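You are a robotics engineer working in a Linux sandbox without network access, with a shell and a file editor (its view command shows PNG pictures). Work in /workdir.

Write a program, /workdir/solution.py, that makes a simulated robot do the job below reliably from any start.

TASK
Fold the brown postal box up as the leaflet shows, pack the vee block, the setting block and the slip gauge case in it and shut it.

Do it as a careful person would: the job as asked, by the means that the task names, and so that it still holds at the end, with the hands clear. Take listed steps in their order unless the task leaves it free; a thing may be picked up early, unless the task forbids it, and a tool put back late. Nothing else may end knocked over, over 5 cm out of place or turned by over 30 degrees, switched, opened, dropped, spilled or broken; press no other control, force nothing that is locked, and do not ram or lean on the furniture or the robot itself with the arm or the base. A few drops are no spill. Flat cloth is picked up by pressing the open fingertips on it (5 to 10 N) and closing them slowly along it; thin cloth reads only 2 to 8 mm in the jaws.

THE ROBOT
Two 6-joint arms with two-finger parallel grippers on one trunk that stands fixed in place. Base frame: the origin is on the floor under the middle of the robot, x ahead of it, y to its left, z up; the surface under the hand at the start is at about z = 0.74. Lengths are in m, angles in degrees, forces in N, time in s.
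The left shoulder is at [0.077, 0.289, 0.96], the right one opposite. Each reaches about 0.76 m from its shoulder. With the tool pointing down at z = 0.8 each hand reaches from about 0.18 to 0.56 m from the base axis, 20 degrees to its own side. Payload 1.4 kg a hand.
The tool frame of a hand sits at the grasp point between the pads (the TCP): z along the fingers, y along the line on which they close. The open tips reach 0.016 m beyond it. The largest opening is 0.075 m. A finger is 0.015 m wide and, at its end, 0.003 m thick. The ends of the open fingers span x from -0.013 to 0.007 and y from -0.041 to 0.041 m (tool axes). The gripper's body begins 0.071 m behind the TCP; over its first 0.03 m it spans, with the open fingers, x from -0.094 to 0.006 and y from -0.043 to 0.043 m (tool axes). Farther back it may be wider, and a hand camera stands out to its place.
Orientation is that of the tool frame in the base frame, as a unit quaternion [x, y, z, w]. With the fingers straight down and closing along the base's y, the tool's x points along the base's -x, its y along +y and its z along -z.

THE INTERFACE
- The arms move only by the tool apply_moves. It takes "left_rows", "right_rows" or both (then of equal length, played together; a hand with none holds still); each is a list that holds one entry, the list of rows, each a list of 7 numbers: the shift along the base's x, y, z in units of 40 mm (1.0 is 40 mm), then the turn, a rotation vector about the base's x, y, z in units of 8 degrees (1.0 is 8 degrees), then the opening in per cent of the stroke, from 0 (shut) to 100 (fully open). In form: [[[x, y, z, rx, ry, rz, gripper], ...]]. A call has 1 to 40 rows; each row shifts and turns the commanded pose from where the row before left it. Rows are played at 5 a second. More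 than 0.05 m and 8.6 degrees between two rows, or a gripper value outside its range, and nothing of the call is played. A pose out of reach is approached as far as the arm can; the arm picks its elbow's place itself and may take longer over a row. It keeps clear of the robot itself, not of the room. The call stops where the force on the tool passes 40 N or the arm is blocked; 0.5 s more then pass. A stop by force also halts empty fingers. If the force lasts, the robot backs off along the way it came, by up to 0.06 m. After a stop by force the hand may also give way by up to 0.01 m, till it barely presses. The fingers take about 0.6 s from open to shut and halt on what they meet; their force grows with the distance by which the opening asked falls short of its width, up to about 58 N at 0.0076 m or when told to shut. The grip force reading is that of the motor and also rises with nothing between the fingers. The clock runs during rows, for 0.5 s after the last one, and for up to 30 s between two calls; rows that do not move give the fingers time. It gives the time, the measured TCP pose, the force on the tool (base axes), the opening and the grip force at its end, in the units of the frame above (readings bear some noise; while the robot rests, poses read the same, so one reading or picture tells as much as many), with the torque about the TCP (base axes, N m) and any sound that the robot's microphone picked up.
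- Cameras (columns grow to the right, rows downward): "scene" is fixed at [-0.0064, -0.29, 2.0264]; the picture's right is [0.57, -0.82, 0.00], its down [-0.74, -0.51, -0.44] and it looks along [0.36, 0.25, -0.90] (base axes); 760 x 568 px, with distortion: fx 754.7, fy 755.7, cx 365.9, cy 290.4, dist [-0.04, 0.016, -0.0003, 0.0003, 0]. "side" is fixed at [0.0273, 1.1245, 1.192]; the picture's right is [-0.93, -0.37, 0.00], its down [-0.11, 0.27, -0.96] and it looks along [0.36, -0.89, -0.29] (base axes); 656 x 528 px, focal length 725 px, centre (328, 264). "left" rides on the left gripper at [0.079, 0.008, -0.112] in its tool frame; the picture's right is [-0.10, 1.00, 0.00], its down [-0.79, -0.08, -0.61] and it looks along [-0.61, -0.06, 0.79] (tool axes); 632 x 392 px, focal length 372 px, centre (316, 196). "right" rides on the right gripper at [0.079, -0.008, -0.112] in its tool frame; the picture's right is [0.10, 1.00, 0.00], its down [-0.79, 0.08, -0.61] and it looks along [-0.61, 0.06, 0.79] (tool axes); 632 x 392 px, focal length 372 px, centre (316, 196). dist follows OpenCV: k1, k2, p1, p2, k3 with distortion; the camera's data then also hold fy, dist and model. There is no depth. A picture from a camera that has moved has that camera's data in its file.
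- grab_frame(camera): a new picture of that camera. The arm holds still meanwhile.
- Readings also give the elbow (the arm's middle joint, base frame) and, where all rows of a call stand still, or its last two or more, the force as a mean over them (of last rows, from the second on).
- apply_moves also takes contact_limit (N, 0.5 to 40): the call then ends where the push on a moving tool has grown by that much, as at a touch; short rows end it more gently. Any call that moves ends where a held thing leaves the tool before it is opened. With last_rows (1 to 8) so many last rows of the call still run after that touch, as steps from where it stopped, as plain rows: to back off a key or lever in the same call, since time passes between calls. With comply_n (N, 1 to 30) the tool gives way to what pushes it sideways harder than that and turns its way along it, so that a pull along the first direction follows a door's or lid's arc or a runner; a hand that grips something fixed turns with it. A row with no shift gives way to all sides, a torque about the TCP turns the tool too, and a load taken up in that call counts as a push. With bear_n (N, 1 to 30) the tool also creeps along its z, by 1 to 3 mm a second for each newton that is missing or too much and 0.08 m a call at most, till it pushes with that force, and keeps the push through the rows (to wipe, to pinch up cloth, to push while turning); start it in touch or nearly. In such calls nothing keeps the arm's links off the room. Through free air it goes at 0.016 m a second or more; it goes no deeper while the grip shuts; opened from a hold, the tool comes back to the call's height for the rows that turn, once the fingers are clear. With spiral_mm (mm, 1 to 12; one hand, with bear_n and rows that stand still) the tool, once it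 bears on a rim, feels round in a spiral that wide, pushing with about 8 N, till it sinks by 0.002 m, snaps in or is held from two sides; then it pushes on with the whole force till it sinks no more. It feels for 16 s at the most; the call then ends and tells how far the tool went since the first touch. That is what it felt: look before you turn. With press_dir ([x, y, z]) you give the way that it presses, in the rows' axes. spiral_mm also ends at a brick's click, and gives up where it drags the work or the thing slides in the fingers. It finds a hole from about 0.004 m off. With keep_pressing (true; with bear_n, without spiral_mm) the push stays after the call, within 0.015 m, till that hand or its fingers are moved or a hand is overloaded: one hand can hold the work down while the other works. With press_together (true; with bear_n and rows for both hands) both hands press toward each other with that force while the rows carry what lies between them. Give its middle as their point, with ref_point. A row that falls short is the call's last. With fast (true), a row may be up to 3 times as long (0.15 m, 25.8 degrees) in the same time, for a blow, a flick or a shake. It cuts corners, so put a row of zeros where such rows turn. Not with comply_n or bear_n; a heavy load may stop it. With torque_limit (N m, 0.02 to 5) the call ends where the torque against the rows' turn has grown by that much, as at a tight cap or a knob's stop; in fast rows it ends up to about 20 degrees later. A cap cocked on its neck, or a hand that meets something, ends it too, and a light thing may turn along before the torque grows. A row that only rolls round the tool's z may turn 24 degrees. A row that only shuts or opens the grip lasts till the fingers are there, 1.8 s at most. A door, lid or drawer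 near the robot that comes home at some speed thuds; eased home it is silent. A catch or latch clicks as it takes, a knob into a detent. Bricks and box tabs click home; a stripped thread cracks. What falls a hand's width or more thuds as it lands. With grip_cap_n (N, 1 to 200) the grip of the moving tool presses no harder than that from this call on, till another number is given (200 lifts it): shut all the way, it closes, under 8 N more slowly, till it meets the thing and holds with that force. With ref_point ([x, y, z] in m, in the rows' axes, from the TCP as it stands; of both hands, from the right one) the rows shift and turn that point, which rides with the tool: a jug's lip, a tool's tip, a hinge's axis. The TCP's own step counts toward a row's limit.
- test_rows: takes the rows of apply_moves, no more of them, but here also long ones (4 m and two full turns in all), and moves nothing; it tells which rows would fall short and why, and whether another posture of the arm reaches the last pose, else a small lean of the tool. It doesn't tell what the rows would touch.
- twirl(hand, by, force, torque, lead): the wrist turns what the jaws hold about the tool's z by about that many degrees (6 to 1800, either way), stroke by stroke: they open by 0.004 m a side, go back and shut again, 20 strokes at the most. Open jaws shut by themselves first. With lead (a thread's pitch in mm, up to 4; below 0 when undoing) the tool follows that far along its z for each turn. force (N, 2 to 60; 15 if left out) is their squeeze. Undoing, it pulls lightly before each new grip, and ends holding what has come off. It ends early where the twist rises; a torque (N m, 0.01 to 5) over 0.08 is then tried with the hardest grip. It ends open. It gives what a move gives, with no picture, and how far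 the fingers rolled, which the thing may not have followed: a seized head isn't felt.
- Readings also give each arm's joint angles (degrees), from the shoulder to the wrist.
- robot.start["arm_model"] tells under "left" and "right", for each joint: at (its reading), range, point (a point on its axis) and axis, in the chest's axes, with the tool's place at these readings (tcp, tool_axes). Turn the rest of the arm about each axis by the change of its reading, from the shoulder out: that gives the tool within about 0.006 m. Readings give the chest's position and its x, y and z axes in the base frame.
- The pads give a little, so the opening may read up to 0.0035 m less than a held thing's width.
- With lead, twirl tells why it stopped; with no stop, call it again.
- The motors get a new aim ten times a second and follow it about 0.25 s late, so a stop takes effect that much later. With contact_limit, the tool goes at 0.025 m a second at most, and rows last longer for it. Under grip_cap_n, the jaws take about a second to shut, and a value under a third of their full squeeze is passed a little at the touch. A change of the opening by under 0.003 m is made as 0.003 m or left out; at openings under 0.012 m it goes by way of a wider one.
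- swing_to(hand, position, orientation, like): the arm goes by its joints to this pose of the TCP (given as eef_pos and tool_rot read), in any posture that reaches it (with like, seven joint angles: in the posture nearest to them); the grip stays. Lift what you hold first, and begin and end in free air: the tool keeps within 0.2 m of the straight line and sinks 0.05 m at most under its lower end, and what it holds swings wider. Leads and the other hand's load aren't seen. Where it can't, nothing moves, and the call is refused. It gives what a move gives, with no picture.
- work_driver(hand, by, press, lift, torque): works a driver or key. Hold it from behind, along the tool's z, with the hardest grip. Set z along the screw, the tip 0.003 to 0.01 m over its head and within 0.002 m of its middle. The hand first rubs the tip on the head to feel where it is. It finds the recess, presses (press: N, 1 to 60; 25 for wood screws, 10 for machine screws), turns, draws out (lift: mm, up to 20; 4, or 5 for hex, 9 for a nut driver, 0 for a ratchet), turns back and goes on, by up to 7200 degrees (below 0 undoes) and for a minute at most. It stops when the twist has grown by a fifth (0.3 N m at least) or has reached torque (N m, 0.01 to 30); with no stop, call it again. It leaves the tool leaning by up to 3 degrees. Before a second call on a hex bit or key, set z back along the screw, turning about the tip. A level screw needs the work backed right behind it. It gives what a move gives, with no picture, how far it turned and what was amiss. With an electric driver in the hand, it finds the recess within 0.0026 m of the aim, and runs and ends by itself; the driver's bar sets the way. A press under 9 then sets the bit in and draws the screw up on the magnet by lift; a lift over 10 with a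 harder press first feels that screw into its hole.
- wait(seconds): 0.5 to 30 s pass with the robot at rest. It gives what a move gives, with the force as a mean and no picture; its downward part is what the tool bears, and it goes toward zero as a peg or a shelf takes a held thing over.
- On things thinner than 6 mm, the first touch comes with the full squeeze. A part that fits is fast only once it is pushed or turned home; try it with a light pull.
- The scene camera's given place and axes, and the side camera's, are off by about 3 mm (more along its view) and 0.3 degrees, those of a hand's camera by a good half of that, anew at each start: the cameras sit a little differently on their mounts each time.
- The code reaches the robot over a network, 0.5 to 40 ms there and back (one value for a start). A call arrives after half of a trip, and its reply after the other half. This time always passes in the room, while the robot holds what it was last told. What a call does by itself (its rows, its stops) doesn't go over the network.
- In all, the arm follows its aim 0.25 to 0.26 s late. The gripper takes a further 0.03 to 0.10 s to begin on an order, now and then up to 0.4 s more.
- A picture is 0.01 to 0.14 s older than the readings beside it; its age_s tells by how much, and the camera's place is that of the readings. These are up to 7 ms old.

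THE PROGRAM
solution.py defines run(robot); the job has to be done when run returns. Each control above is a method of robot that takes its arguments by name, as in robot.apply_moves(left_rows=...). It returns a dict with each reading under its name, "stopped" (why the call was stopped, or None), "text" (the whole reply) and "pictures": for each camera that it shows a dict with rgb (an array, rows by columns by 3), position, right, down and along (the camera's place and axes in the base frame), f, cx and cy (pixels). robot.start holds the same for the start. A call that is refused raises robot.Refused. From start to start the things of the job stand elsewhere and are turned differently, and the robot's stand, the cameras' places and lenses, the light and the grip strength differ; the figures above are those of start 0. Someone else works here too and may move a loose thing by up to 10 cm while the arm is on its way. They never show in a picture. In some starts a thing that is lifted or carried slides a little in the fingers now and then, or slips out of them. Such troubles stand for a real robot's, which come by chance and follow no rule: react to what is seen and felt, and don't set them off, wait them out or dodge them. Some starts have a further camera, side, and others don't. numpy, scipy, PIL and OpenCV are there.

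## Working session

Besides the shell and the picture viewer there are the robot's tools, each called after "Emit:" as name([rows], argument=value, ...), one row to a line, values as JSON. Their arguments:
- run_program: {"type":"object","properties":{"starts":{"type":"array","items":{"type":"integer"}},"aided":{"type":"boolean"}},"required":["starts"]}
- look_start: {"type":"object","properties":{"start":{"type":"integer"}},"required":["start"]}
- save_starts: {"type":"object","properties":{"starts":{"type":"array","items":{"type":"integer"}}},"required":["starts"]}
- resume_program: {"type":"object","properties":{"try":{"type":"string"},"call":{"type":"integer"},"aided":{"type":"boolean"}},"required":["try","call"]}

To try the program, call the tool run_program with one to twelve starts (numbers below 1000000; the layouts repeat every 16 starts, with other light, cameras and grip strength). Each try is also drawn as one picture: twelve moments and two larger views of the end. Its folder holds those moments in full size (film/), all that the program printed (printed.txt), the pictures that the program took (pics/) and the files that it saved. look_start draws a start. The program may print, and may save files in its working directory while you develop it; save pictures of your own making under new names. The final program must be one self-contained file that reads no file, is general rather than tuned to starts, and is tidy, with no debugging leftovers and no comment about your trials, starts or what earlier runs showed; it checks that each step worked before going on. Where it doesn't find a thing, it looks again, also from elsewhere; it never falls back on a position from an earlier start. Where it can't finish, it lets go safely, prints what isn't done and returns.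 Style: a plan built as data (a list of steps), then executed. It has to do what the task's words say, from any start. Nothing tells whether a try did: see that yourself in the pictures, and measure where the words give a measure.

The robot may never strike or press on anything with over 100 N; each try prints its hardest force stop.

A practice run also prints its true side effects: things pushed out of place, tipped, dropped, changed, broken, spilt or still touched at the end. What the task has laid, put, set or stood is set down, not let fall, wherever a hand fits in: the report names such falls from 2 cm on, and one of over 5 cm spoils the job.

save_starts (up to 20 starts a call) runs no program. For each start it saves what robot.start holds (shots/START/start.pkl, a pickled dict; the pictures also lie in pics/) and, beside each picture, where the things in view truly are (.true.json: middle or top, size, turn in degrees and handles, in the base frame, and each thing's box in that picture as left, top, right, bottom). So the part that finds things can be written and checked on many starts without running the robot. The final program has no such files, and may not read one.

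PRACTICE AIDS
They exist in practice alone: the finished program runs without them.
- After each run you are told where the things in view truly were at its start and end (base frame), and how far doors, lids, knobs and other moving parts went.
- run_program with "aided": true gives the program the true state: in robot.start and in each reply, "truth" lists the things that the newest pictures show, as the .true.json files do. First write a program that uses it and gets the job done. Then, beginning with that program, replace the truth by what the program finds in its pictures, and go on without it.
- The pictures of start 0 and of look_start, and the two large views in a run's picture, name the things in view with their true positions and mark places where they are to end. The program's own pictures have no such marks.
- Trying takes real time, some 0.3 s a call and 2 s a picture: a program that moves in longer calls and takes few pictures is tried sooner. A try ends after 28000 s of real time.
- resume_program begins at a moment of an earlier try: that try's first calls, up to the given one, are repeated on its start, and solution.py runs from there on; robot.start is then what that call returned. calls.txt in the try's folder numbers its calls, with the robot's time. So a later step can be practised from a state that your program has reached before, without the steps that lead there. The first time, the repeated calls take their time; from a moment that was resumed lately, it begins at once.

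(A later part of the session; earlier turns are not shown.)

```bash
cd /workdir && cat dev/motion.py
```

```text
from finding import *

LAG = rad([0.35, 1.1, 0.8, 0.7, 0.75, 0.65])
STIFFNESS = np.array([80.0, 80, 80, 10, 10, 10])
ROOMY = 16


class Key(NamedTuple):
    """A pose on a hand's way: the point between the fingertips, the tool's axes, and how to get there."""
    tip: np.ndarray
    R: np.ndarray
    opening: float
    push: np.ndarray = np.zeros(3)
    twist: np.ndarray = np.zeros(3)
    pace: float = 1.0
    pause: int = 0
    note: str = ''
    squeeze: float = 30.0

    def within(self, frame):
        R, t = frame
        return self._replace(tip=R @ self.tip + t, R=R @ self.R, push=R @ self.push, twist=R @ self.twist)

    def but(self, opening=None, back=0.0, shift=(0, 0, 0), **changes):
        """A plain key near this one; lengths in mm."""
        return Key(self.tip + (np.array(shift) - back * self.R[:, 2]) / 1000, self.R,
                   self.opening if opening is None else opening / 1000, **{'squeeze': self.squeeze, **changes})


# Where each hand waits, with its camera on the middle of the table.
LOOKOUTS = {'left': Key(np.array([0.31, 0.39, 0.96]), Rz(-72) @ Ry(-15) @ DOWN, STROKE),
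            'right': Key(np.array([0.29, -0.30, 0.96]), Rz(66) @ Ry(-24) @ DOWN, STROKE)}


def columns(keys, *fields):
    return [np.array([getattr(key, field) for key in keys]) for field in fields]


class Arm:
    def __init__(self, name, start):
        self.name = name
        self.chain = Chain(start['arm_model'][name], np.array(start['chest position']))
        self.read(start)
        self.forget()

    def read(self, reply):
        coarse = rad(np.array(reply[self.name + '_joint angles'])[self.chain.used])
        p, R, points, axes = self.chain.forward(coarse)
        J = np.cross(axes, p - points).T
        miss = np.array(reply[self.name + '_eef_pos']) - p
        self.q = coarse + J.T @ np.linalg.solve(J @ J.T + 0.01 * np.eye(3), miss)
        self.opening = reply[self.name + '_gripper_width']

    def forget(self):
        """Take the measured pose for the commanded one."""
        self.goal, self.command, self.grip = self.q, self.chain.forward(self.q)[:2], self.opening
        self.lag, self.key, self.unsure = np.zeros(6), None, True

    def astray(self):
        """Whether, in free air, the robot's command may differ from the one reckoned here."""
        (p, R), (wanted_p, wanted_R) = self.chain.forward(self.q)[:2], self.chain.forward(self.goal)[:2]
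        return self.unsure or math.dist(p, wanted_p) > 0.01 or np.linalg.norm(unspin(R @ wanted_R.T)) > rad(3)

    def friction(self, q):
        p, R, points, axes = self.chain.forward(q)
        masses = np.vstack([points[2:], p + R @ [-0.04, 0, -0.09]]) - points[1]
        load = [12.5, 7.25, 2.25, 4, 6] @ np.cross(masses, UP) @ axes[1]
        return LAG * [1, 0.55 + abs(load) / 14, 1, 1, 1, 1]

    def row(self, q, opening, longest):
        """The row that brings the joints to q in spite of their friction."""
        self.lag = np.clip(self.lag + (q - self.goal) / rad(0.2), -1, 1) if (q != self.goal).any() else self.lag
        p, R = self.chain.forward(np.clip(q + self.lag * self.friction(q), *(self.chain.limits + [0.02, -0.02]).T))[:2]
        shift, turn = p - self.command[0], deg(unspin(R @ self.command[1].T))
        shift *= min(1, longest * 0.049 / (np.linalg.norm(shift) + 1e-12))
        turn *= min(1, longest * 8.5 / (np.linalg.norm(turn) + 1e-12))
        self.goal, self.grip = q, opening
        self.command = (self.command[0] + shift, spin(rad(turn)) @ self.command[1])
        return [*(shift / 0.04).tolist(), *(turn / 8).tolist(), float(np.clip(opening / STROKE * 100, 0, 100))]


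class Body:
    """Moves the arms to true poses, allowing for the errors of their readings and the softness of their joints."""

    def __init__(self, robot):
        self.robot = robot
        self.arms = {hand: Arm(hand, robot.start) for hand in HANDS}
        self.world = World({hand: arm.chain for hand, arm in self.arms.items()})
        self.casts, self.blocks = {}, {}
        self.reply, self.laden, self.heard, self.offset = robot.start, None, '', np.zeros(3)
        self.mover, self.failures = HANDS[0], 0

    def take(self, reply):
        self.reply = reply
        self.heard += ' '.join(re.findall(r'heard:.*', reply['text']))
        for arm in self.arms.values():
            arm.read(reply)

    def view(self, camera, reply=None):
        reply, arm = reply or self.robot.grab_frame(camera=camera), self.arms.get(camera)
        view = View(camera, reply['pictures'][camera], arm and arm.q, self.casts.get(camera))
        self.casts[camera] = view.cast
        self.world.aim(view)
        view.hide(block_corners(np.eye(3), 0, CHEST))
        for hand in HANDS:
            for solid in arm_solids(self.balls(hand), 0.002 if hand == camera else 0.012):
                view.hide(solid)
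        return view

    def key_at(self, hand, q):
        p, R = self.world.arm(hand, q)[:2]
        return Key(p + TIP * R[:, 2], R, self.arms[hand].grip)

    def measured(self, hand):
        return self.key_at(hand, self.arms[hand].q)

    def wanted(self, hand):
        return self.arms[hand].key or self.key_at(hand, self.arms[hand].goal)

    def readings(self, hand, tip, R):
        """The joint readings at true poses, and how far each lies beyond the arm's length."""
        turn, shift = self.world.foot(hand)
        q, over = self.arms[hand].chain.inverse((tip - TIP * R[..., 2] - shift) @ turn, turn.T @ R)
        return q - self.world.joint_error(hand), over

    def solve(self, hand, tip, R, push=None, twist=None):
        """Joint angles to ask for, and by how many degrees they keep within their ranges."""
        chain = self.arms[hand].chain
        asked, over = self.readings(hand, tip, R)
        if push is not None:
            points, axes = self.world.arm(hand, asked)[2:]
            moments = np.cross(tip[..., None, :] - points, push[..., None, :]) + twist[..., None, :]
            asked = asked + (moments * axes).sum(-1) / STIFFNESS
        margin = deg(np.minimum(asked - chain.limits[:, 0], chain.limits[:, 1] - asked)) - [0, 0, 18, 0, 0, 0]
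        return asked, np.where(over > 1e-5, -20 - 1000 * over, margin.min(-1) - 2)

    def joints(self, hand, keys):
        return self.solve(hand, *columns(keys, 'tip', 'R', 'push', 'twist'))

    def balls(self, hand, q=None, opening=None):
        arm = self.arms[hand]
        q, opening = (arm.q, arm.opening) if q is None else (q, opening)
        return arm_balls(arm.chain, self.world.arm(hand, q), opening)

    def told_balls(self, hand, q, opening):
        """The arm as the robot's own guard against collisions sees it."""
        chain = self.arms[hand].chain
        return arm_balls(chain, chain.forward(q), opening)

    def claim(self, hand):
        """The room that an arm takes now."""
        return np.stack([self.balls(hand), self.told_balls(hand, self.arms[hand].goal, self.arms[hand].grip)])

    def gaps(self, hand, asked, opening, partner=None, centres=None, box=None, touch=None):
        """Room to spare, in mm, for each row of joint angles. The fingers may meet the panels in `touch`."""
        told = self.told_balls(hand, asked, opening)
        centres = self.balls(hand, asked, opening) if centres is None else centres
        column = self.arms[hand].chain.foot + [[0, 0, 0.8], [0, 0, 1.0]]
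        (Rb, tb), placed = box or (self.world.box(), fold(self.world.angles()))
        far = BALL_DEPTH > (0 if touch is None else 0.05)
        apart, radii = centres[:, far], RADII[far]
        gaps = {'table': apart[..., 2] - radii - TABLE_Z + 0.002,
                'box': panel_gaps(placed, (apart - tb) @ Rb) - radii + 0.004,
                'chest': np.minimum(block_gaps(CHEST, told) - 0.021, block_gaps(CHEST, centres) - 0.005) - RADII,
                'shoulder': (block_gaps(column, told) - RADII)[:, :HAND_COUNT] - 0.075,
                'upper arm': np.linalg.norm(told[:, HAND_COUNT - 1, None] - told[:, -2:], axis=-1) - 0.085}
        if touch is not None:
            near = ~far & (BALL_DEPTH > 0.005)
            others = [name for name in NAMES if name not in touch]
            gaps['fingers'] = 3 * (panel_gaps(placed, (centres[:, near] - tb) @ Rb, others) - RADII[near])
            low = centres[..., 2] < TABLE_Z + 0.008
            gaps['edge'] = np.where(low, inside(self.world.table, centres[..., :2]) - 0.004, 1)
        for name, (R, t, bounds) in self.blocks.items():
            gap = block_gaps(bounds, (centres - t) @ R) - RADII
            gaps[name] = gap - 0.012 if name == 'leaflet' else 2 * gap
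        if partner is not None:
            gaps['other arm'] = arm_gaps(centres, told, partner)[:, None]
        return {name: 1000 * gap.min(-1) for name, gap in gaps.items()}

    def play(self, hand, way, **options):
        """Play rows of (joint angles, opening)."""
        arm, idle, self.mover = self.arms[hand], self.arms[other(hand)], hand
        while way:
            rows = [arm.row(*step, 3 if 'fast' in options else 1) for step in way[:40]]
            self.take(self.robot.apply_moves(**{hand + '_rows': [rows]}, **options))
            stopped, held = self.reply['stopped'] or '', idle.key
            if stopped:
                arm.forget()
                idle.forget()
                if self.laden or 'left the tool' not in stopped:
                    raise Trouble(stopped)
                if held:
                    self.follow(idle.name, [held])
            elif 'out of reach' in self.reply['text']:
                arm.forget()
                raise Trouble(f'the {hand} hand fell short')
            row = re.search(r'row (\d+)', stopped)
            way = way[max(1, int(row[1])) if row else 40:]

    def follow(self, hand, keys):
        """Go through keys on straight lines."""
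        rows = [self.wanted(hand)]
        for b in keys:
            a = rows[-1]
            turn = unspin(b.R @ a.R.T)
            count = math.ceil(max(math.dist(a.tip, b.tip) / 0.012, deg(np.linalg.norm(turn)) / 5.5,
                                  math.dist(a.push, b.push) / 3, 0.01) / b.pace)
            rows += [Key(a.tip + s * (b.tip - a.tip), spin(s * turn) @ a.R, *(x + s * (y - x) for x, y in zip(a[2:5], b[2:5])))
                     for s in np.arange(1, count) / count] + [b] * (1 + b.pause)
        q, margin = self.joints(hand, rows[1:])
        if margin.min() < -2:
            raise Trouble(f'out of reach of the {hand} hand')
        self.play(hand, [(angles, key.opening) for angles, key in zip(q, rows[1:])], grip_cap_n=keys[-1].squeeze)
        self.arms[hand].key = keys[-1]

    def settle(self, hand):
        """Nudge the joints that friction holds off their goals."""
        arm = self.arms[hand]
        for _ in range(2):
            if np.linalg.norm(self.measured(hand).tip - self.key_at(hand, arm.goal).tip) < 0.0015:
                break
            miss = arm.goal - arm.q
            grow = np.where(miss * arm.lag > 0, np.minimum(np.abs(miss) / arm.friction(arm.q), 1), 0)
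            arm.lag = np.where(np.abs(miss) > rad(0.12), np.sign(miss) * (1 + grow), 0)
            self.play(hand, [(arm.goal, arm.grip)] * 2)

    def trim(self, hand):
        """Make up for the sag under a load."""
        goal, shift = self.wanted(hand), np.zeros(3)
        for _ in range(3):
            miss = goal.tip - self.offset - self.measured(hand).tip
            if np.linalg.norm(miss) < 0.003:
                break
            shift += 0.8 * miss
            self.follow(hand, [goal._replace(tip=goal.tip + shift, pause=1)])
        self.offset = self.offset + shift

    def feel(self, hand):
        """Take over where the edge that a finger pushes on has turned out to be."""
        way = unit(self.wanted(hand).push * [1, 1, 0])
        self.offset = way * np.clip((self.measured(hand).tip - self.wanted(hand).tip) @ way, -0.008, 0.008)

    def pinched(self, hand):
        if not 0.0007 < self.arms[hand].opening < 0.012:
            raise Trouble('the fingers did not close on the card')

    def gripped(self, hand):
        if not 0.034 < self.arms[hand].opening < 0.049:
            raise Trouble('the fingers did not close on the item')
        self.laden = hand

    def set_down(self, hand):
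        self.gripped(hand)
        self.laden = None

    def perform(self, hand, keys):
        """Go through keys given in the box's frame, and at each note do what it names."""
        part, self.offset = [], np.zeros(3)
        for key, after in zip(keys, [*keys[1:], None]):
            R, t = self.world.box()
            part.append(key.within((R, t + self.offset)))
            if key.note or after is None or after.squeeze != key.squeeze:
                self.follow(hand, part)
                part = []
            if key.note:
                getattr(self, key.note)(hand)

    def route(self, hand, key):
        """Joint angles at the corners of a free way to the key."""
        arm, partner = self.arms[hand], self.claim(other(hand))
        here, box = self.key_at(hand, arm.goal), (self.world.box(), fold(self.world.angles()))
        opening = max(arm.grip, key.opening)

        def room(q, opening=opening):
            return np.min(list(self.gaps(hand, q, opening, partner, box=box).values()), axis=0)

        side = 1 if hand == 'left' else -1
        vias = [k.but(back=back, shift=shift) for k in (here, key)
                for back, shift in ((40, (0, 0, 20)), (0, (0, 0, 70)), (0, (-30, 0, 150)), (0, (0, 90 * side, 60)))]
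        q, margin = self.joints(hand, [key, *vias, LOOKOUTS[hand]])
        if margin[0] < -1:
            raise Trouble(f'out of reach of the {hand} hand')
        nodes = np.vstack([arm.goal, q[margin >= -1]])
        chance = np.random.default_rng(0)
        pairs = chance.integers(len(nodes), size=(40, 2))
        nodes = np.vstack([nodes, np.clip(nodes[pairs].mean(1) + chance.normal(0, 0.3, (40, 6)),
                                          *(arm.chain.limits + [0.1, -0.1]).T)])
        ends = room(nodes)
        keep = (ends > ROOMY) | (np.arange(len(nodes)) < 2)
        nodes, ends = nodes[keep], np.minimum(ends[keep] - 2, ROOMY)
        lengths = cdist(nodes, nodes, 'seuclidean', V=[0.3, 0.3, 0.3, 1, 1, 2]) + 0.3
        while True:
            total, before = dijkstra(lengths, indices=1, return_predecessors=True)
            if np.isinf(total[0]):
                raise Trouble(f'no free way for the {hand} hand')
            chain = [0]
            while chain[-1] != 1:
                chain.append(before[chain[-1]])
            for a, b in zip(chain, chain[1:]):
                s = np.linspace(0, 1, 5 + int(lengths[a, b] * 9))
                need = np.minimum(np.minimum(ends[a] + 25 * s, ends[b] + 25 * (1 - s)), ROOMY)
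                if (room(nodes[a] + s[:, None] * (nodes[b] - nodes[a])) < need).any():
                    lengths[a, b] = lengths[b, a] = 0
                    break
            else:
                return nodes[chain]

    def travel(self, hand, key):
        """Go to a key through free air."""
        arm, corners, rows = self.arms[hand], self.route(hand, key), []
        self.world.slacken(hand, key is LOOKOUTS[hand])
        for a, b in zip(corners, corners[1:]):
            p, R = arm.chain.forward(np.linspace(a, b, 11))[:2]
            turns = deg(np.linalg.norm(unspin(R[1:] @ R[:-1].transpose(0, 2, 1)), axis=1))
            count = math.ceil(10 * max(np.linalg.norm(np.diff(p, axis=0), axis=1).max() / 0.05, turns.max() / 13)) + 1
            rows += [a + s * (b - a) for s in np.minimum((np.arange(count) + 0.5) / (count - 1 + 1e-9), 1)]
        self.play(hand, [(q, key.opening) for q in rows + rows[-1:]], fast=True)
        if arm.astray():
            with suppress(self.robot.Refused):
                self.take(self.robot.swing_to(hand=hand, position=arm.command[0].tolist(), like=self.reply[hand + '_joint angles'],
                                              orientation=Rotation.from_matrix(arm.command[1]).as_quat().tolist()))
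                arm.unsure = False
        arm.key = key

    def park(self, hand):
        if self.arms[hand].key is not LOOKOUTS[hand]:
            self.travel(hand, LOOKOUTS[hand])

    def rate(self, hand, options, box, touch, partner=None):
        """The room, in mm or degrees, that a hand has in each way of doing a thing, and the room that it takes."""
        (Rb, tb), count = box[0], len(options)
        tip, R, opening, push, twist = (np.array([[key[i] for key in keys] for _, keys in options]) for i in range(5))
        tip, R = tip @ Rb.T + tb, Rb @ R
        asked, margin = self.solve(hand, tip, R, push @ Rb.T, twist @ Rb.T)
        room = np.where(np.abs(np.diff(asked[..., 5], axis=1)).max(1, initial=0) < 2.6, margin.min(1), -90)
        claims, self.why = [None] * count, ['joints'] * count
        for i in np.flatnonzero(room > 0):
            centres = self.balls(hand, self.readings(hand, tip[i], R[i])[0], opening[i])
            gaps = {'joints': room[i], **self.gaps(hand, asked[i], opening[i], partner, centres, box, touch)}
            self.why[i] = min(gaps, key=lambda name: gaps[name].min())
            room[i] = gaps[self.why[i]].min()
            claims[i] = np.concatenate([centres, self.told_balls(hand, asked[i], opening[i])])
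        return room, claims

    def choose(self, options, holds=None, hands=HANDS, frame=None, angles=None, touch=NAMES):
        """The best of several (cost, keys in the box's frame) ways to do one thing, and to hold the box meanwhile."""
        box = (frame or self.world.box(), fold({**self.world.angles(), **(angles or {})}))
        best, chance = Choice(-np.inf, -np.inf, None, None, None), np.random.default_rng(self.failures)
        for hand in hands:
            idle = other(hand)
            costs = [cost for cost, _ in options] + min(self.failures, 2) * chance.uniform(0, 4, len(options))
            q = self.joints(idle, [LOOKOUTS[idle]])[0][0]
            waiting = None if holds else np.stack([self.balls(idle, q, STROKE), self.told_balls(idle, q, STROKE)])
            room, claims = self.rate(hand, options, box, touch, waiting)
            worth, why = merit(room, costs), self.why
            order = np.argsort(-worth)
            if not holds or worth.max() <= 0:
                best = max(best, Choice(worth.max(), room[order[0]], hand, order[0], None, why[order[0]]))
                continue
            own, taken = self.rate(idle, holds, box, ())
            free = np.flatnonzero(own > 0)
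            held = np.array([[half[-1] for half in np.split(taken[k], 2)] for k in free])
            for i in order[:40 * bool(len(free))]:
                if worth[i] <= max(best.merit, 0):
                    break
                left = np.minimum(np.minimum(own[free], room[i]), 1000 * arm_gaps(held[:, 0], held[:, 1], claims[i]))
                both = merit(left, [costs[i] + holds[k][0] for k in free])
                k = both.argmax()
                if both[k] > best.merit:
                    best = Choice(both[k], left[k], hand, i, holds[free[k]][1], f'{why[i]} {room[i]:.0f}')
        return best


class Choice(NamedTuple):
    merit: float
    room: float
    hand: str
    index: int
    hold: list
    why: str = ''


def arm_gaps(centres, told, partner):
    """The room between rows of one arm's postures and all that the other claims, truly and to the robot's guard."""
    gaps = []
    for mine, theirs, spare in zip((centres, told), np.split(partner, 2), (0.008, 0.018)):
        between = cdist(mine[:, COARSE].reshape(-1, 3), theirs[:, COARSE].reshape(-1, 3))
        between = (between - np.tile(RADII[COARSE], len(theirs))).min(1).reshape(len(mine), -1)
        gaps.append((between - RADII[COARSE]).min(1) - spare)
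    return np.minimum(*gaps)


def merit(room, cost):
    """Above zero where there is room at all."""
    return np.where(room > 0, 100 + np.minimum(room, ROOMY) - cost, room)
```

```bash
cd /workdir && cat dev/xp.py dev/sol.sh dev/log.sh dev/brief.py; cat dev/shape.py
```

```text
"""development harness: logging subclass of Packer; AIDED uses the truth for the box"""
from job import *
import job, pickle, time
np.set_printoptions(precision=1,suppress=True,linewidth=200)
TN={'left side':'side-','right side':'side+','left back ear':'back ear-','right back ear':'back ear+','left front ear':'front ear-','right front ear':'front ear+','back wall':'back','front wall':'front','lid':'lid','lid flap':'flap','wall top':'top','inner wall':'inner','left lid wing':'wing-','right lid wing':'wing+'}
SH={'side-':'s-','side+':'s+','front ear-':'fe-','front ear+':'fe+','back ear-':'be-','back ear+':'be+','front':'fr','top':'tp','inner':'in','back':'bk','lid':'lid','flap':'fl','wing-':'w-','wing+':'w+'}
def tangles(T): return {TN[t['name'][17:]]:t['now'] for t in T if t['name'][17:] in TN}
def tthing(T,n='brown postal box'):
    b=[t for t in T if t['name']==n]
    return np.array([*b[0]['centre'][:2],rad(b[0]['yaw']+90*(n=='vee block'))]) if b else None
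def ints(a): return '('+','.join('%.0f'%x for x in a).replace('-0,','0,')+')'
def overlay(W,v):
    W.aim(v); pts,px,n,sw,free=W.edges(v); im=(255*(v.rgb[...,::-1]/255.)**.7).astype(np.uint8)
    for (x,y),f in zip(px,free): cv2.circle(im,(int(round(x)),int(round(y))),1,(255,0,0) if f else (0,0,255),-1)
    return im
def push(arm):
    p,R,points,axes=arm.chain.forward(arm.q)
    return np.linalg.lstsq(np.cross(axes,p+TIP*R[:,2]-points)/STIFFNESS[:,None],arm.goal-arm.q,rcond=None)[0]
def world(chains,x,P,table):
    """a World from saved x, P, also of the old layout"""
    W=World(chains); W.table=table
    if len(x)==len(W.x): W.x,W.P=x.copy(),P.copy(); return W
    old=['play','scene','side']+[h+k for h in HANDS for k in ('',' joints',' slack',' foot')]; a=list(range(17)); b=list(range(17))
    for i,k in enumerate(old):
        if k in W.at: a+=range(17+6*i,23+6*i); b+=range(W.at[k].start,W.at[k].stop)
    W.x[b]=x[a]; W.P[np.ix_(b,b)]=P[np.ix_(a,a)]; return W
def log(*a):
    with open('log.txt','a') as f: print(*a,file=f)
job.print=log
class X(Packer):
    n=0; mock=False; aided=False; detail=(); step=''; index=0
    def __init__(s,robot):
        super().__init__(robot); s.T={}; s.shown={}; s.t0=time.time(); s.batch=[]; s.peak=0
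    def note(s,reply):
        for t in reply.get('truth') or []: s.T[t['name']]=t
    @property
    def truth(s): return list(s.T.values())
    def take(s,reply):
        super().take(reply); s.note(reply); s.peak=max([s.peak]+[np.linalg.norm(reply[h+'_ft_force']) for h in HANDS])
        for l in reply.get('text','').split('\n'):
            if l.strip() and not s.mock and not l.startswith(('left joints','right joints','stops so','left_','right_','t:','chest','truth')): log('  TEXT',l[:200])
    def view(s,c,reply=None):
        reply=reply or s.robot.grab_frame(camera=c); s.note(reply); v=super().view(c,reply); s.n+=1; v.n=s.n
        if not s.mock:
            p=dict(reply['pictures'][c]); p['rgb']=cv2.imencode('.png',p['rgb'])[1]
            pickle.dump(dict(name=c,pic=p,q=v.q,cast=v.cast,clear=np.packbits(v.clear>0),truth=s.truth,x=s.world.x.copy(),P=s.world.P.copy(),step=s.step,t=s.reply['t']),open(f'v{s.n:03d}.pk','wb'))
        return v
    def true_state(s):
        x=s.state(**tangles(s.truth)); b=tthing(s.truth)
        if b is not None: b[2]=x[2]+wrap(b[2]-x[2]); x[:3]=b
        return x
    def diff(s,a,b,least=1.5):
        Rb=Rz(deg(b[2])); d=a-b
        return 'box%s'%ints([*(Rb.T@[*d[:2],0])[:2]*1000,deg(d[2])]),[k for k in SH if abs(deg(d[3+CREASES.index(k)]))>least]
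    def st(s,tag,*hs):
        Rb,tb=s.world.box(); A=tangles(s.truth); ch=[k for k in SH if k in A and abs(A[k]-s.shown.get(k,0))>1.5]; s.shown.update({k:A[k] for k in ch})
        log(tag,*[f"{h[0]} d{ints(Rb.T@(s.measured(h).tip-s.wanted(h).tip)*1000)} F{ints(Rb.T@push(s.arms[h]))} g{s.arms[h].opening*1000:.0f}" for h in hs],s.diff(s.true_state(),s.state())[0],' '.join(f'{SH[k]}={A[k]:.0f}' for k in ch))
    def follow(s,hand,keys):
        if not any(d in s.step for d in s.detail): return super().follow(hand,keys)
        for k in keys: super().follow(hand,[k]); s.st('   '+ints(relative((k.R,k.tip),s.world.box())[1]*1000),hand)
    def work(s,ways,choice,item=None,outcome=None):
        k=ways()[choice.index][1][1] if choice.index is not None else None
        log('  %s %s%s room %.0f merit %.0f (%s) #%s'%(getattr(ways,'func',ways).__qualname__.replace('.<locals>','').replace('Packer.',''),choice.hand,'' if not item else ' '+item,choice.room,choice.merit,choice.why,choice.index),ints([*s.pose()[:2]*1000,deg(s.pose()[2])]))
        super().work(ways,choice,item,outcome)
        if s.mock and item:
            K=ways()[choice.index][1]; F=s.world.box(); a,b=K[1].within(F),K[-1].within(F); t=s.T[item]; dy=deg(unspin(b.R@a.R.T)[2])
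            t['centre']=list(b.tip+Rz(dy)@(np.array(t['centre'])-a.tip)); t['yaw']+=dy; log('    ',ints(a.tip[:2]*1000),'->',ints(b.tip[:2]*1000))
    def sight(s,hand,item=None):
        a=relative((np.eye(3),s.measured(hand).tip),s.world.box())[1]; was=s.places.get(item)
        if not s.mock: super().sight(hand,item)
        d=(relative((np.eye(3),s.measured(hand).tip),s.world.box())[1]-a)*1000 if not item else (s.places[item]-was)[:3]*[1000,1000,57]
        if abs(d).max()>2.5: log('    sight v%d corr'%s.n,ints(d))
    def inspect(s,before,after):
        n=s.n; x,P=s.world.x.copy(),s.world.P.copy()
        if s.mock: s.world.reset(slice(0,17),after,[.001,.001]+[.01]*15); return
        try: super().inspect(before,after)
        finally: pickle.dump(dict(views=list(range(n+1,s.n+1)),before=before,after=after,x=x,P=P,table=s.world.table,leaflet=s.leaflet,chains=s.world.chains,true=s.true_state(),est=s.state(),step=s.step,places=s.places),open(f'i{n+1:03d}.pk','wb'))
        t=s.true_state(); e=s.state(); bx,ch=s.diff(np.r_[e[:3],t[3:]],np.r_[after[:3],getattr(s,'was',before)[3:]],3); s.was=t; eb,ec=s.diff(e,t,5); g=lambda x,k:deg(x[3+CREASES.index(k)])
        ec=[k for k in ec if before[3+CREASES.index(k)]!=after[3+CREASES.index(k)] or (abs(g(e,k)-g(t,k))>14 and k not in ('top','inner'))]
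        log('    => i%d'%(n+1),bx,*[f'{SH[k]}={g(t,k):.0f}' for k in ch],'peak %.0f'%s.peak,*(['| err',*[f'{SH[k]}{g(e,k)-g(t,k):+.0f}' for k in ec]] if ec else [])); s.peak=0
    def spot_items(s,view):
        if not s.mock:
            r=super().spot_items(view)
            for n in r:
                if s.places[n][3] and n in s.step: R,t=relative(frame_at(*s.places[n]),s.world.box()); log('    lies at',ints([*t[:2]*1000,deg(unspin(R)[2])]),'v%d'%s.n)
            return r
        s.places.update({n:np.r_[tthing(s.truth,n),CARD*(math.dist(tthing(s.truth,n)[:2],s.pose()[:2])<.07)] for n in ITEMS}); return set(ITEMS)
    def save(s):
        pickle.dump({k:v for k,v in s.__dict__.items() if k not in ('robot','reply','view')},open('state_%02d.pk'%s.index,'wb'))
class Logged:
    def __init__(s,i,step): s.i,s.s=i,step
    def __getattr__(s,k): return getattr(s.s,k)
    def do(s,b):
        first=b.step!=s.what; b.step,b.index=s.what,s.i
        log('%d %s  t=%.1f call=%d real=%.0f'%(s.i,s.what,b.reply['t'],b.robot.count,time.time()-b.t0))
        if first: b.calls=b.robot.count; b.save()
        s.s.do(b)
class Counted:
    def __init__(s,r): s.r=r; s.count=0; s.start=r.start; s.Refused=r.Refused
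    def __getattr__(s,k):
        def f(**a): s.count+=1; return getattr(s.r,k)(**a)
        return f
def go(robot,aided=False,resume=None,last=99,detail=(),plan=None):
    if resume:
        S=pickle.load(open('/workdir/shots/15/start.pkl','rb'))
        for k in ('arm_model','chest position'): robot.start.setdefault(k,S[k])
        waited='left_joint angles' not in robot.start
        if waited: robot.start.update(robot.wait(seconds=.5))
    b=X(Counted(robot))
    if resume:
        b.__dict__.update(pickle.load(open('/workdir/runs/%s/state_%02d.pk'%resume,'rb'))); b.__dict__.pop('packed',0); b.world=world(b.world.chains,b.world.x,b.world.P,getattr(b.world,'table',getattr(b,'table',0))); b.t0=time.time(); [setattr(a,'unsure',True) for a in b.arms.values()]; b.robot.count=b.calls+waited-(resume[0][:3]=='076'); b.step=''
    b.aided,b.detail,b.mock=aided,detail,type(robot).__name__=='Mock'
    left=execute(b,[Logged(i,s) for i,s in enumerate(plan or PLAN)][b.index:last+1])
    log('LEFT',[s.what for s in left[:1]],'t=%.0f real=%.0f'%(b.reply['t'],time.time()-b.t0)); print('left:',[s.what for s in left[:1]])
    return b
#!/bin/bash
cat > /workdir/solution.py <<F
import sys; sys.path[:0]=['/workdir/dev','/workdir']
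from xp import *
def run(robot): go(robot, $1)
F
#!/bin/bash
# log.sh RUNGLOB [FROM [TO]]
awk -v a=${2:-0} -v b=${3:-99} '/^[0-9]+ /{p=($1>=a&&$1<=b)} p' /workdir/runs/$1*/log.txt | sed 's/ real=[0-9]*//; s/ merit [0-9]*//; s/Fold.do.ways //; s/  t=[0-9.]*//; s/(the readings.*//; s/; the commanded.*//' | grep -v 'TEXT stopped' | cut -c1-150
"""compact summary of run logs: python3 dev/brief.py RUN..."""
import sys,glob,re
for r in sys.argv[1:]:
  for d in sorted(glob.glob('/workdir/runs/%03d_*'%int(r))):
    L=open(d+'/log.txt').read().split('\n'); blocks=[]
    for l in L:
        if re.match(r'\d+ ',l): blocks.append([l])
        elif blocks: blocks[-1].append(l)
    print('==',d[14:],L[-2][:100])
    for b,n in zip(blocks,blocks[1:]+[['end']]):
        again=n[0].split()[0]==b[0].split()[0] or (n[0]=='end' and 'LEFT []' not in L[-2]) or (n[0]!='end' and int(n[0].split()[0])<int(b[0].split()[0]))
        odd=[l for l in b[1:] if (': ' in l and 'click' not in l)]
        if odd or (again and not ('pack' in b[0] and 'set_aside' in b[1])):
            print(' ',re.sub(r' +t=\S+| real.*','',b[0]),'|',' '.join(re.sub(r' merit.*?#',' #',re.sub(r'\S*ways |box\(-?[01],-?[01],-?[01]\) ','',l.strip()))[:110] for l in b[1:] if l.strip() and not l.startswith(('LEFT','  TEXT stop'))))
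from vision import *

# Balls that stand for the hand, in mm: tool x, y, z and radius. A finger's y is counted out from its pad.
FINGER_BALLS = np.array([
    [4, 1.4, 14.5, 1.6], [-3.5, 1.4, 14.5, 1.6], [3, 2.5, 3, 3], [-12, 2.5, 3, 3], [2, 4, -11, 4.5], [-20, 4, -11, 4.5],
    [-1, 7, -26, 7.5], [-16, 7, -26, 7.5], [-31, 7, -28, 7.5], [-4, 13, -46, 12], [-26, 13, -46, 12],
    [-48, 11, -44, 11], [-68, 12, -51, 10], [-86, 12, -55, 10], [-6, 16, -62, 13], [-82, 16, -62, 13]]) / 1000
HAND_BALLS = np.array([
    [-44, 0, -90, 33], [-44, 0, -115, 33], [-44, 0, -140, 35], [-44, 0, -166, 40],
    [-18, 30, -72, 19], [-18, -30, -72, 19], [-70, 30, -72, 19], [-70, -30, -72, 19], [-14, 0, -72, 19],
    [-74, 0, -72, 19], [0, 0, -114, 10], [20, 0, -114, 10], [40, 0, -114, 11], [60, 0, -114, 12],
    [83, 0, -117, 24]]) / 1000
LINK_RADII = np.array([40, 45, 40, 55, 42, 36, 36, 36, 36, 40, 40]) / 1000
RADII = np.r_[FINGER_BALLS[:, 3], FINGER_BALLS[:, 3], HAND_BALLS[:, 3], LINK_RADII]
HAND_COUNT = len(RADII) - len(LINK_RADII)
BALL_DEPTH = np.r_[TIP - FINGER_BALLS[:, 2], TIP - FINGER_BALLS[:, 2], np.ones(len(HAND_BALLS) + len(LINK_RADII))]
COARSE = (RADII > 0.005) | (BALL_DEPTH < 0.002)
CHEST = np.array([[-0.15, -0.42, 0.75], [0.17, 0.42, 0.825]])


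def arm_balls(chain, posture, opening):
    """Centres of balls that cover an arm, for rows of postures: fingers, hand, wrist, links."""
    p, R, points, axes = posture
    spread = np.broadcast_to(opening, p.shape[:-1])[..., None, None] * np.array([0, 0.5, 0])
    finger = FINGER_BALLS[:, :3] + spread
    local = np.concatenate([finger, finger * [1, -1, 1], HAND_BALLS[:, :3] + 0 * spread], -2)
    shoulder, elbow, knuckle = points[..., 1, :], points[..., 2, :], points[..., 3, :]
    wrist = p + R @ chain.wrist
    fore = knuckle - elbow
    crook = np.cross(unit(fore), axes[..., 1, :]) * 0.06
    links = [(wrist + knuckle) / 2, knuckle, wrist + unit(points[..., 4, :] - wrist) * 0.055, elbow]
    links += [elbow + s * fore + (1 - s) * crook for s in (0.2, 0.35, 0.5, 0.65, 0.8)]
    links += [shoulder + s * (elbow - shoulder) for s in (0.4, 0.7)]
    return np.concatenate([p[..., None, :] + local @ np.swapaxes(R, -1, -2), np.stack(links, -2)], -2)


def arm_solids(centres, spare):
    """Convex solids round an arm's balls: each finger, the palm, the camera and its stalk, and the links."""
    round_about = unit([way for way in product((-1, 0, 1), repeat=3) if any(way)])
    balls = centres[:, None] + (RADII + spare)[:, None, None] * round_about
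    f, h = len(FINGER_BALLS), HAND_COUNT
    parts = [balls[:f], balls[f:2 * f], balls[2 * f:h - 5], balls[h - 5:h - 1], balls[h - 1], balls[h:h + 3],
             balls[[h + 1, h + 4]], balls[h + 3:h + 5], balls[[h + 3, -2]]]
    return [part.reshape(-1, 3) for part in parts]


def panel_gaps(placed, centres, names=NAMES):
    """How far points (box frame) are from the nearest of these panels."""
    gap = np.full(centres.shape[:-1], np.inf)
    for name in names:
        R, t = placed[name]
        local = (centres - t) @ R
        gap = np.minimum(gap, np.hypot(np.maximum(-inside(HULLS[NAMES.index(name)], local[..., :2]), 0),
                                       np.maximum(np.abs(local[..., 2] - CARD / 2) - CARD / 2, 0)))
    return gap


def block_gaps(corners, points):
    return np.linalg.norm(np.maximum(np.maximum(corners[0] - points, points - corners[1]), 0), axis=-1)


def block_corners(R, t, bounds):
    return put((R, t), np.array(list(product(*bounds.T))))
```

```bash
cd /workdir; dev/log.sh 090_start1 13 17; echo; dev/log.sh 090_start3 13 17; echo; dev/log.sh 090_start7 13 17; echo;  dev/log.sh 090_start4 13 16 | head -30
```

```text
13 bend the front up call=270
  right room 16 (joints) #12 (405,150,24)
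    sight v102 corr (3,1,-1)
    => i103 box(-3,1,-0) fe-=85 fr=20 peak 11
14 raise the front call=278
  right room 16 (joints 18) #50 (402,150,24)
    => i107 box(1,0,-0) fr=45 peak 24
15 bend its top over call=292
  right room 17 (joints 31) #4 (403,150,24)
    => i111 box(0,-1,0) tp=54 in=26 peak 22
16 roll the inner wall over call=304
  move_box.ways right room 27 (joints) #72 (403,150,24)
    => i116 box(-3,4,0) peak 11
  right room 13 (joints 13) #12 (396,73,15)
    sight v119 corr (2,3,-2)
    => i120 box(0,-2,0) fr=52 in=64 peak 23
16 roll the inner wall over call=330
  right room 17 (box 28) #6 (397,72,15)
    => i124 box(1,1,0) tp=29 in=73 peak 22 | err tp+11 in-15
16 roll the inner wall over call=343
  right room 17 (box 28) #6 (398,72,16)
    => i128 box(-2,-1,-2) peak 26 | err tp+6
16 roll the inner wall over call=356
  right room 17 (box 28) #6 (397,71,14)
roll the inner wall over: stopped in row 2 (left hand): the force on the tool passed its limit at 52 N 
    => i132 box(-1,3,-1) peak 25
17 press its tabs home call=375
  right room 17 (joints) #8 (395,74,13)
    => i136 box(2,-1,0) peak 10 | err tp+30 in-27
17 press its tabs home call=385
  right room 16 (joints) #8 (397,73,13)
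    => i140 box(2,-2,0) peak 10 | err in+7
17 press its tabs home call=394
  right room 16 (joints) #8 (400,72,14)
    => i144 box(1,-1,0) peak 10 | err in+18
17 press its tabs home call=404
  right room 16 (joints) #8 (401,71,14)
press its tabs home: stopped in row 8 (right hand): the force on the tool passed its limit at 71 N 
    => i148 box(2,-8,-0) fr=41 peak 6 | err tp-12 in+15
17 press its tabs home call=418
  right room 17 (joints) #8 (404,63,14)
    => i152 box(-1,-4,-0) peak 9 | err tp-9 in+12
17 press its tabs home call=428
  right room 18 (joints) #8 (404,59,13)
    => i156 box(-1,-3,0) peak 11 | err tp-7
17 press its tabs home call=437
  right room 19 (joints) #8 (404,56,13)
    => i160 box(-2,-5,-0) peak 8
LEFT ['press its tabs home'] t=1027

13 bend the front up call=275
  right room 24 (joints) #12 (461,70,23)
    => i101 box(3,-3,-0) fr=18 peak 7
14 raise the front call=283
  right room 16 (joints 17) #50 (465,68,23)
    => i105 box(1,0,-0) fr=45 peak 23
15 bend its top over call=297
  right room 18 (joints 23) #4 (466,69,23)
    => i109 box(0,-1,0) fr=51 tp=54 in=23 peak 20
16 roll the inner wall over call=309
  right room 17 (joints 18) #6 (466,68,23)
    => i113 box(1,0,-0) fe-=90 fr=89 tp=77 in=102 peak 21 | err tp-12 in-30
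16 roll the inner wall over call=323
  right room 17 (joints 18) #6 (467,68,23)
  TEXT heard: click, click
roll the inner wall over: stopped in row 22 (right hand): the force on the tool passed its limit at 40 N 
    => i117 box(-1,2,-0) tp=85 in=94 peak 21 | err tp-16 in-29
16 roll the inner wall over call=341
  right room 17 (joints 18) #6 (466,70,23)
    => i121 box(0,0,-0) peak 22 | err tp-21 in-23
16 roll the inner wall over call=358
  right room 17 (joints 18) #6 (466,70,23)
    => i125 box(1,0,-0) peak 22 | err fr-5 tp-16 in-17
16 roll the inner wall over call=371
  right room 17 (joints 17) #6 (467,71,23)
    => i129 box(0,-1,-0) peak 22 | err tp-19 in-26
16 roll the inner wall over call=388
  right room 17 (joints 18) #7 (467,69,23)
    => i133 box(1,1,-0) peak 22 | err tp-18 in-25
16 roll the inner wall over call=401
  right room 17 (joints 17) #7 (467,70,23)
    => i137 box(0,0,0) peak 21 | err fr-5 tp-19 in-13
LEFT ['roll the inner wall over'] t=976

13 bend the front up call=282
  right room 18 (joints) #12 (398,128,23)
    => i106 box(-4,-5,-0) s-=89 fr=20 peak 9
14 raise the front call=290
  right room 16 (joints 16) #74 (396,122,23)
    => i110 box(1,0,0) fr=45 peak 22
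15 bend its top over call=304
  right room 18 (joints 30) #4 (397,123,23)
    sight v113 corr (3,2,0)
    => i114 box(0,0,0) fr=51 tp=54 in=26 peak 21
16 roll the inner wall over call=316
  right room 18 (joints 23) #6 (397,123,23)
    => i118 box(1,-1,0) fe-=90 fr=89 tp=80 in=98 peak 21 | err tp-15 in-33
16 roll the inner wall over call=330
  right room 18 (joints 23) #6 (398,122,23)
  TEXT heard: click, click
    => i122 box(0,-1,0) peak 22

13 bend the front up call=214
  right room 24 (joints) #12 (399,127,23)
    => i83 box(2,-2,-1) s-=87 fr=20 peak 6
14 raise the front call=222
  right room 16 (joints 17) #74 (402,126,23)
    sight v86 corr (1,3,0)
    => i87 box(1,0,-0) fr=45 peak 22
15 bend its top over call=236
  right room 20 (joints 34) #4 (403,126,23)
    => i91 box(1,0,-0) s-=75 s+=75 fr=55 tp=31 peak 24 | err tp-14 in+12
15 bend its top over call=248
  right room 20 (joints 34) #4 (403,127,22)
    => i95 box(1,0,-0) fr=47 peak 22 | err tp-12 in+9
15 bend its top over call=260
  right room 20 (joints 34) #4 (404,126,22)
    => i99 box(0,-1,-0) peak 22 | err tp-14 in+11
15 bend its top over call=272
  right room 16 (box 45) #0 (405,126,22)
    sight v102 corr (-5,1,0)
    => i103 box(1,0,-0) peak 20 | err tp-13 in+9
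15 bend its top over call=284
  right room 16 (joints 34) #4 (406,126,22)
    => i107 box(0,0,-0) peak 19 | err tp-13 in+9
15 bend its top over call=296
  right room 16 (joints 34) #4 (406,126,22)
    => i111 box(1,0,0) peak 22 | err tp-10 in+8
15 bend its top over call=308
  right room 16 (joints 34) #4 (406,126,22)
    => i115 box(0,0,0) peak 20 | err tp-12 in+9
LEFT ['bend its top over'] t=782
```

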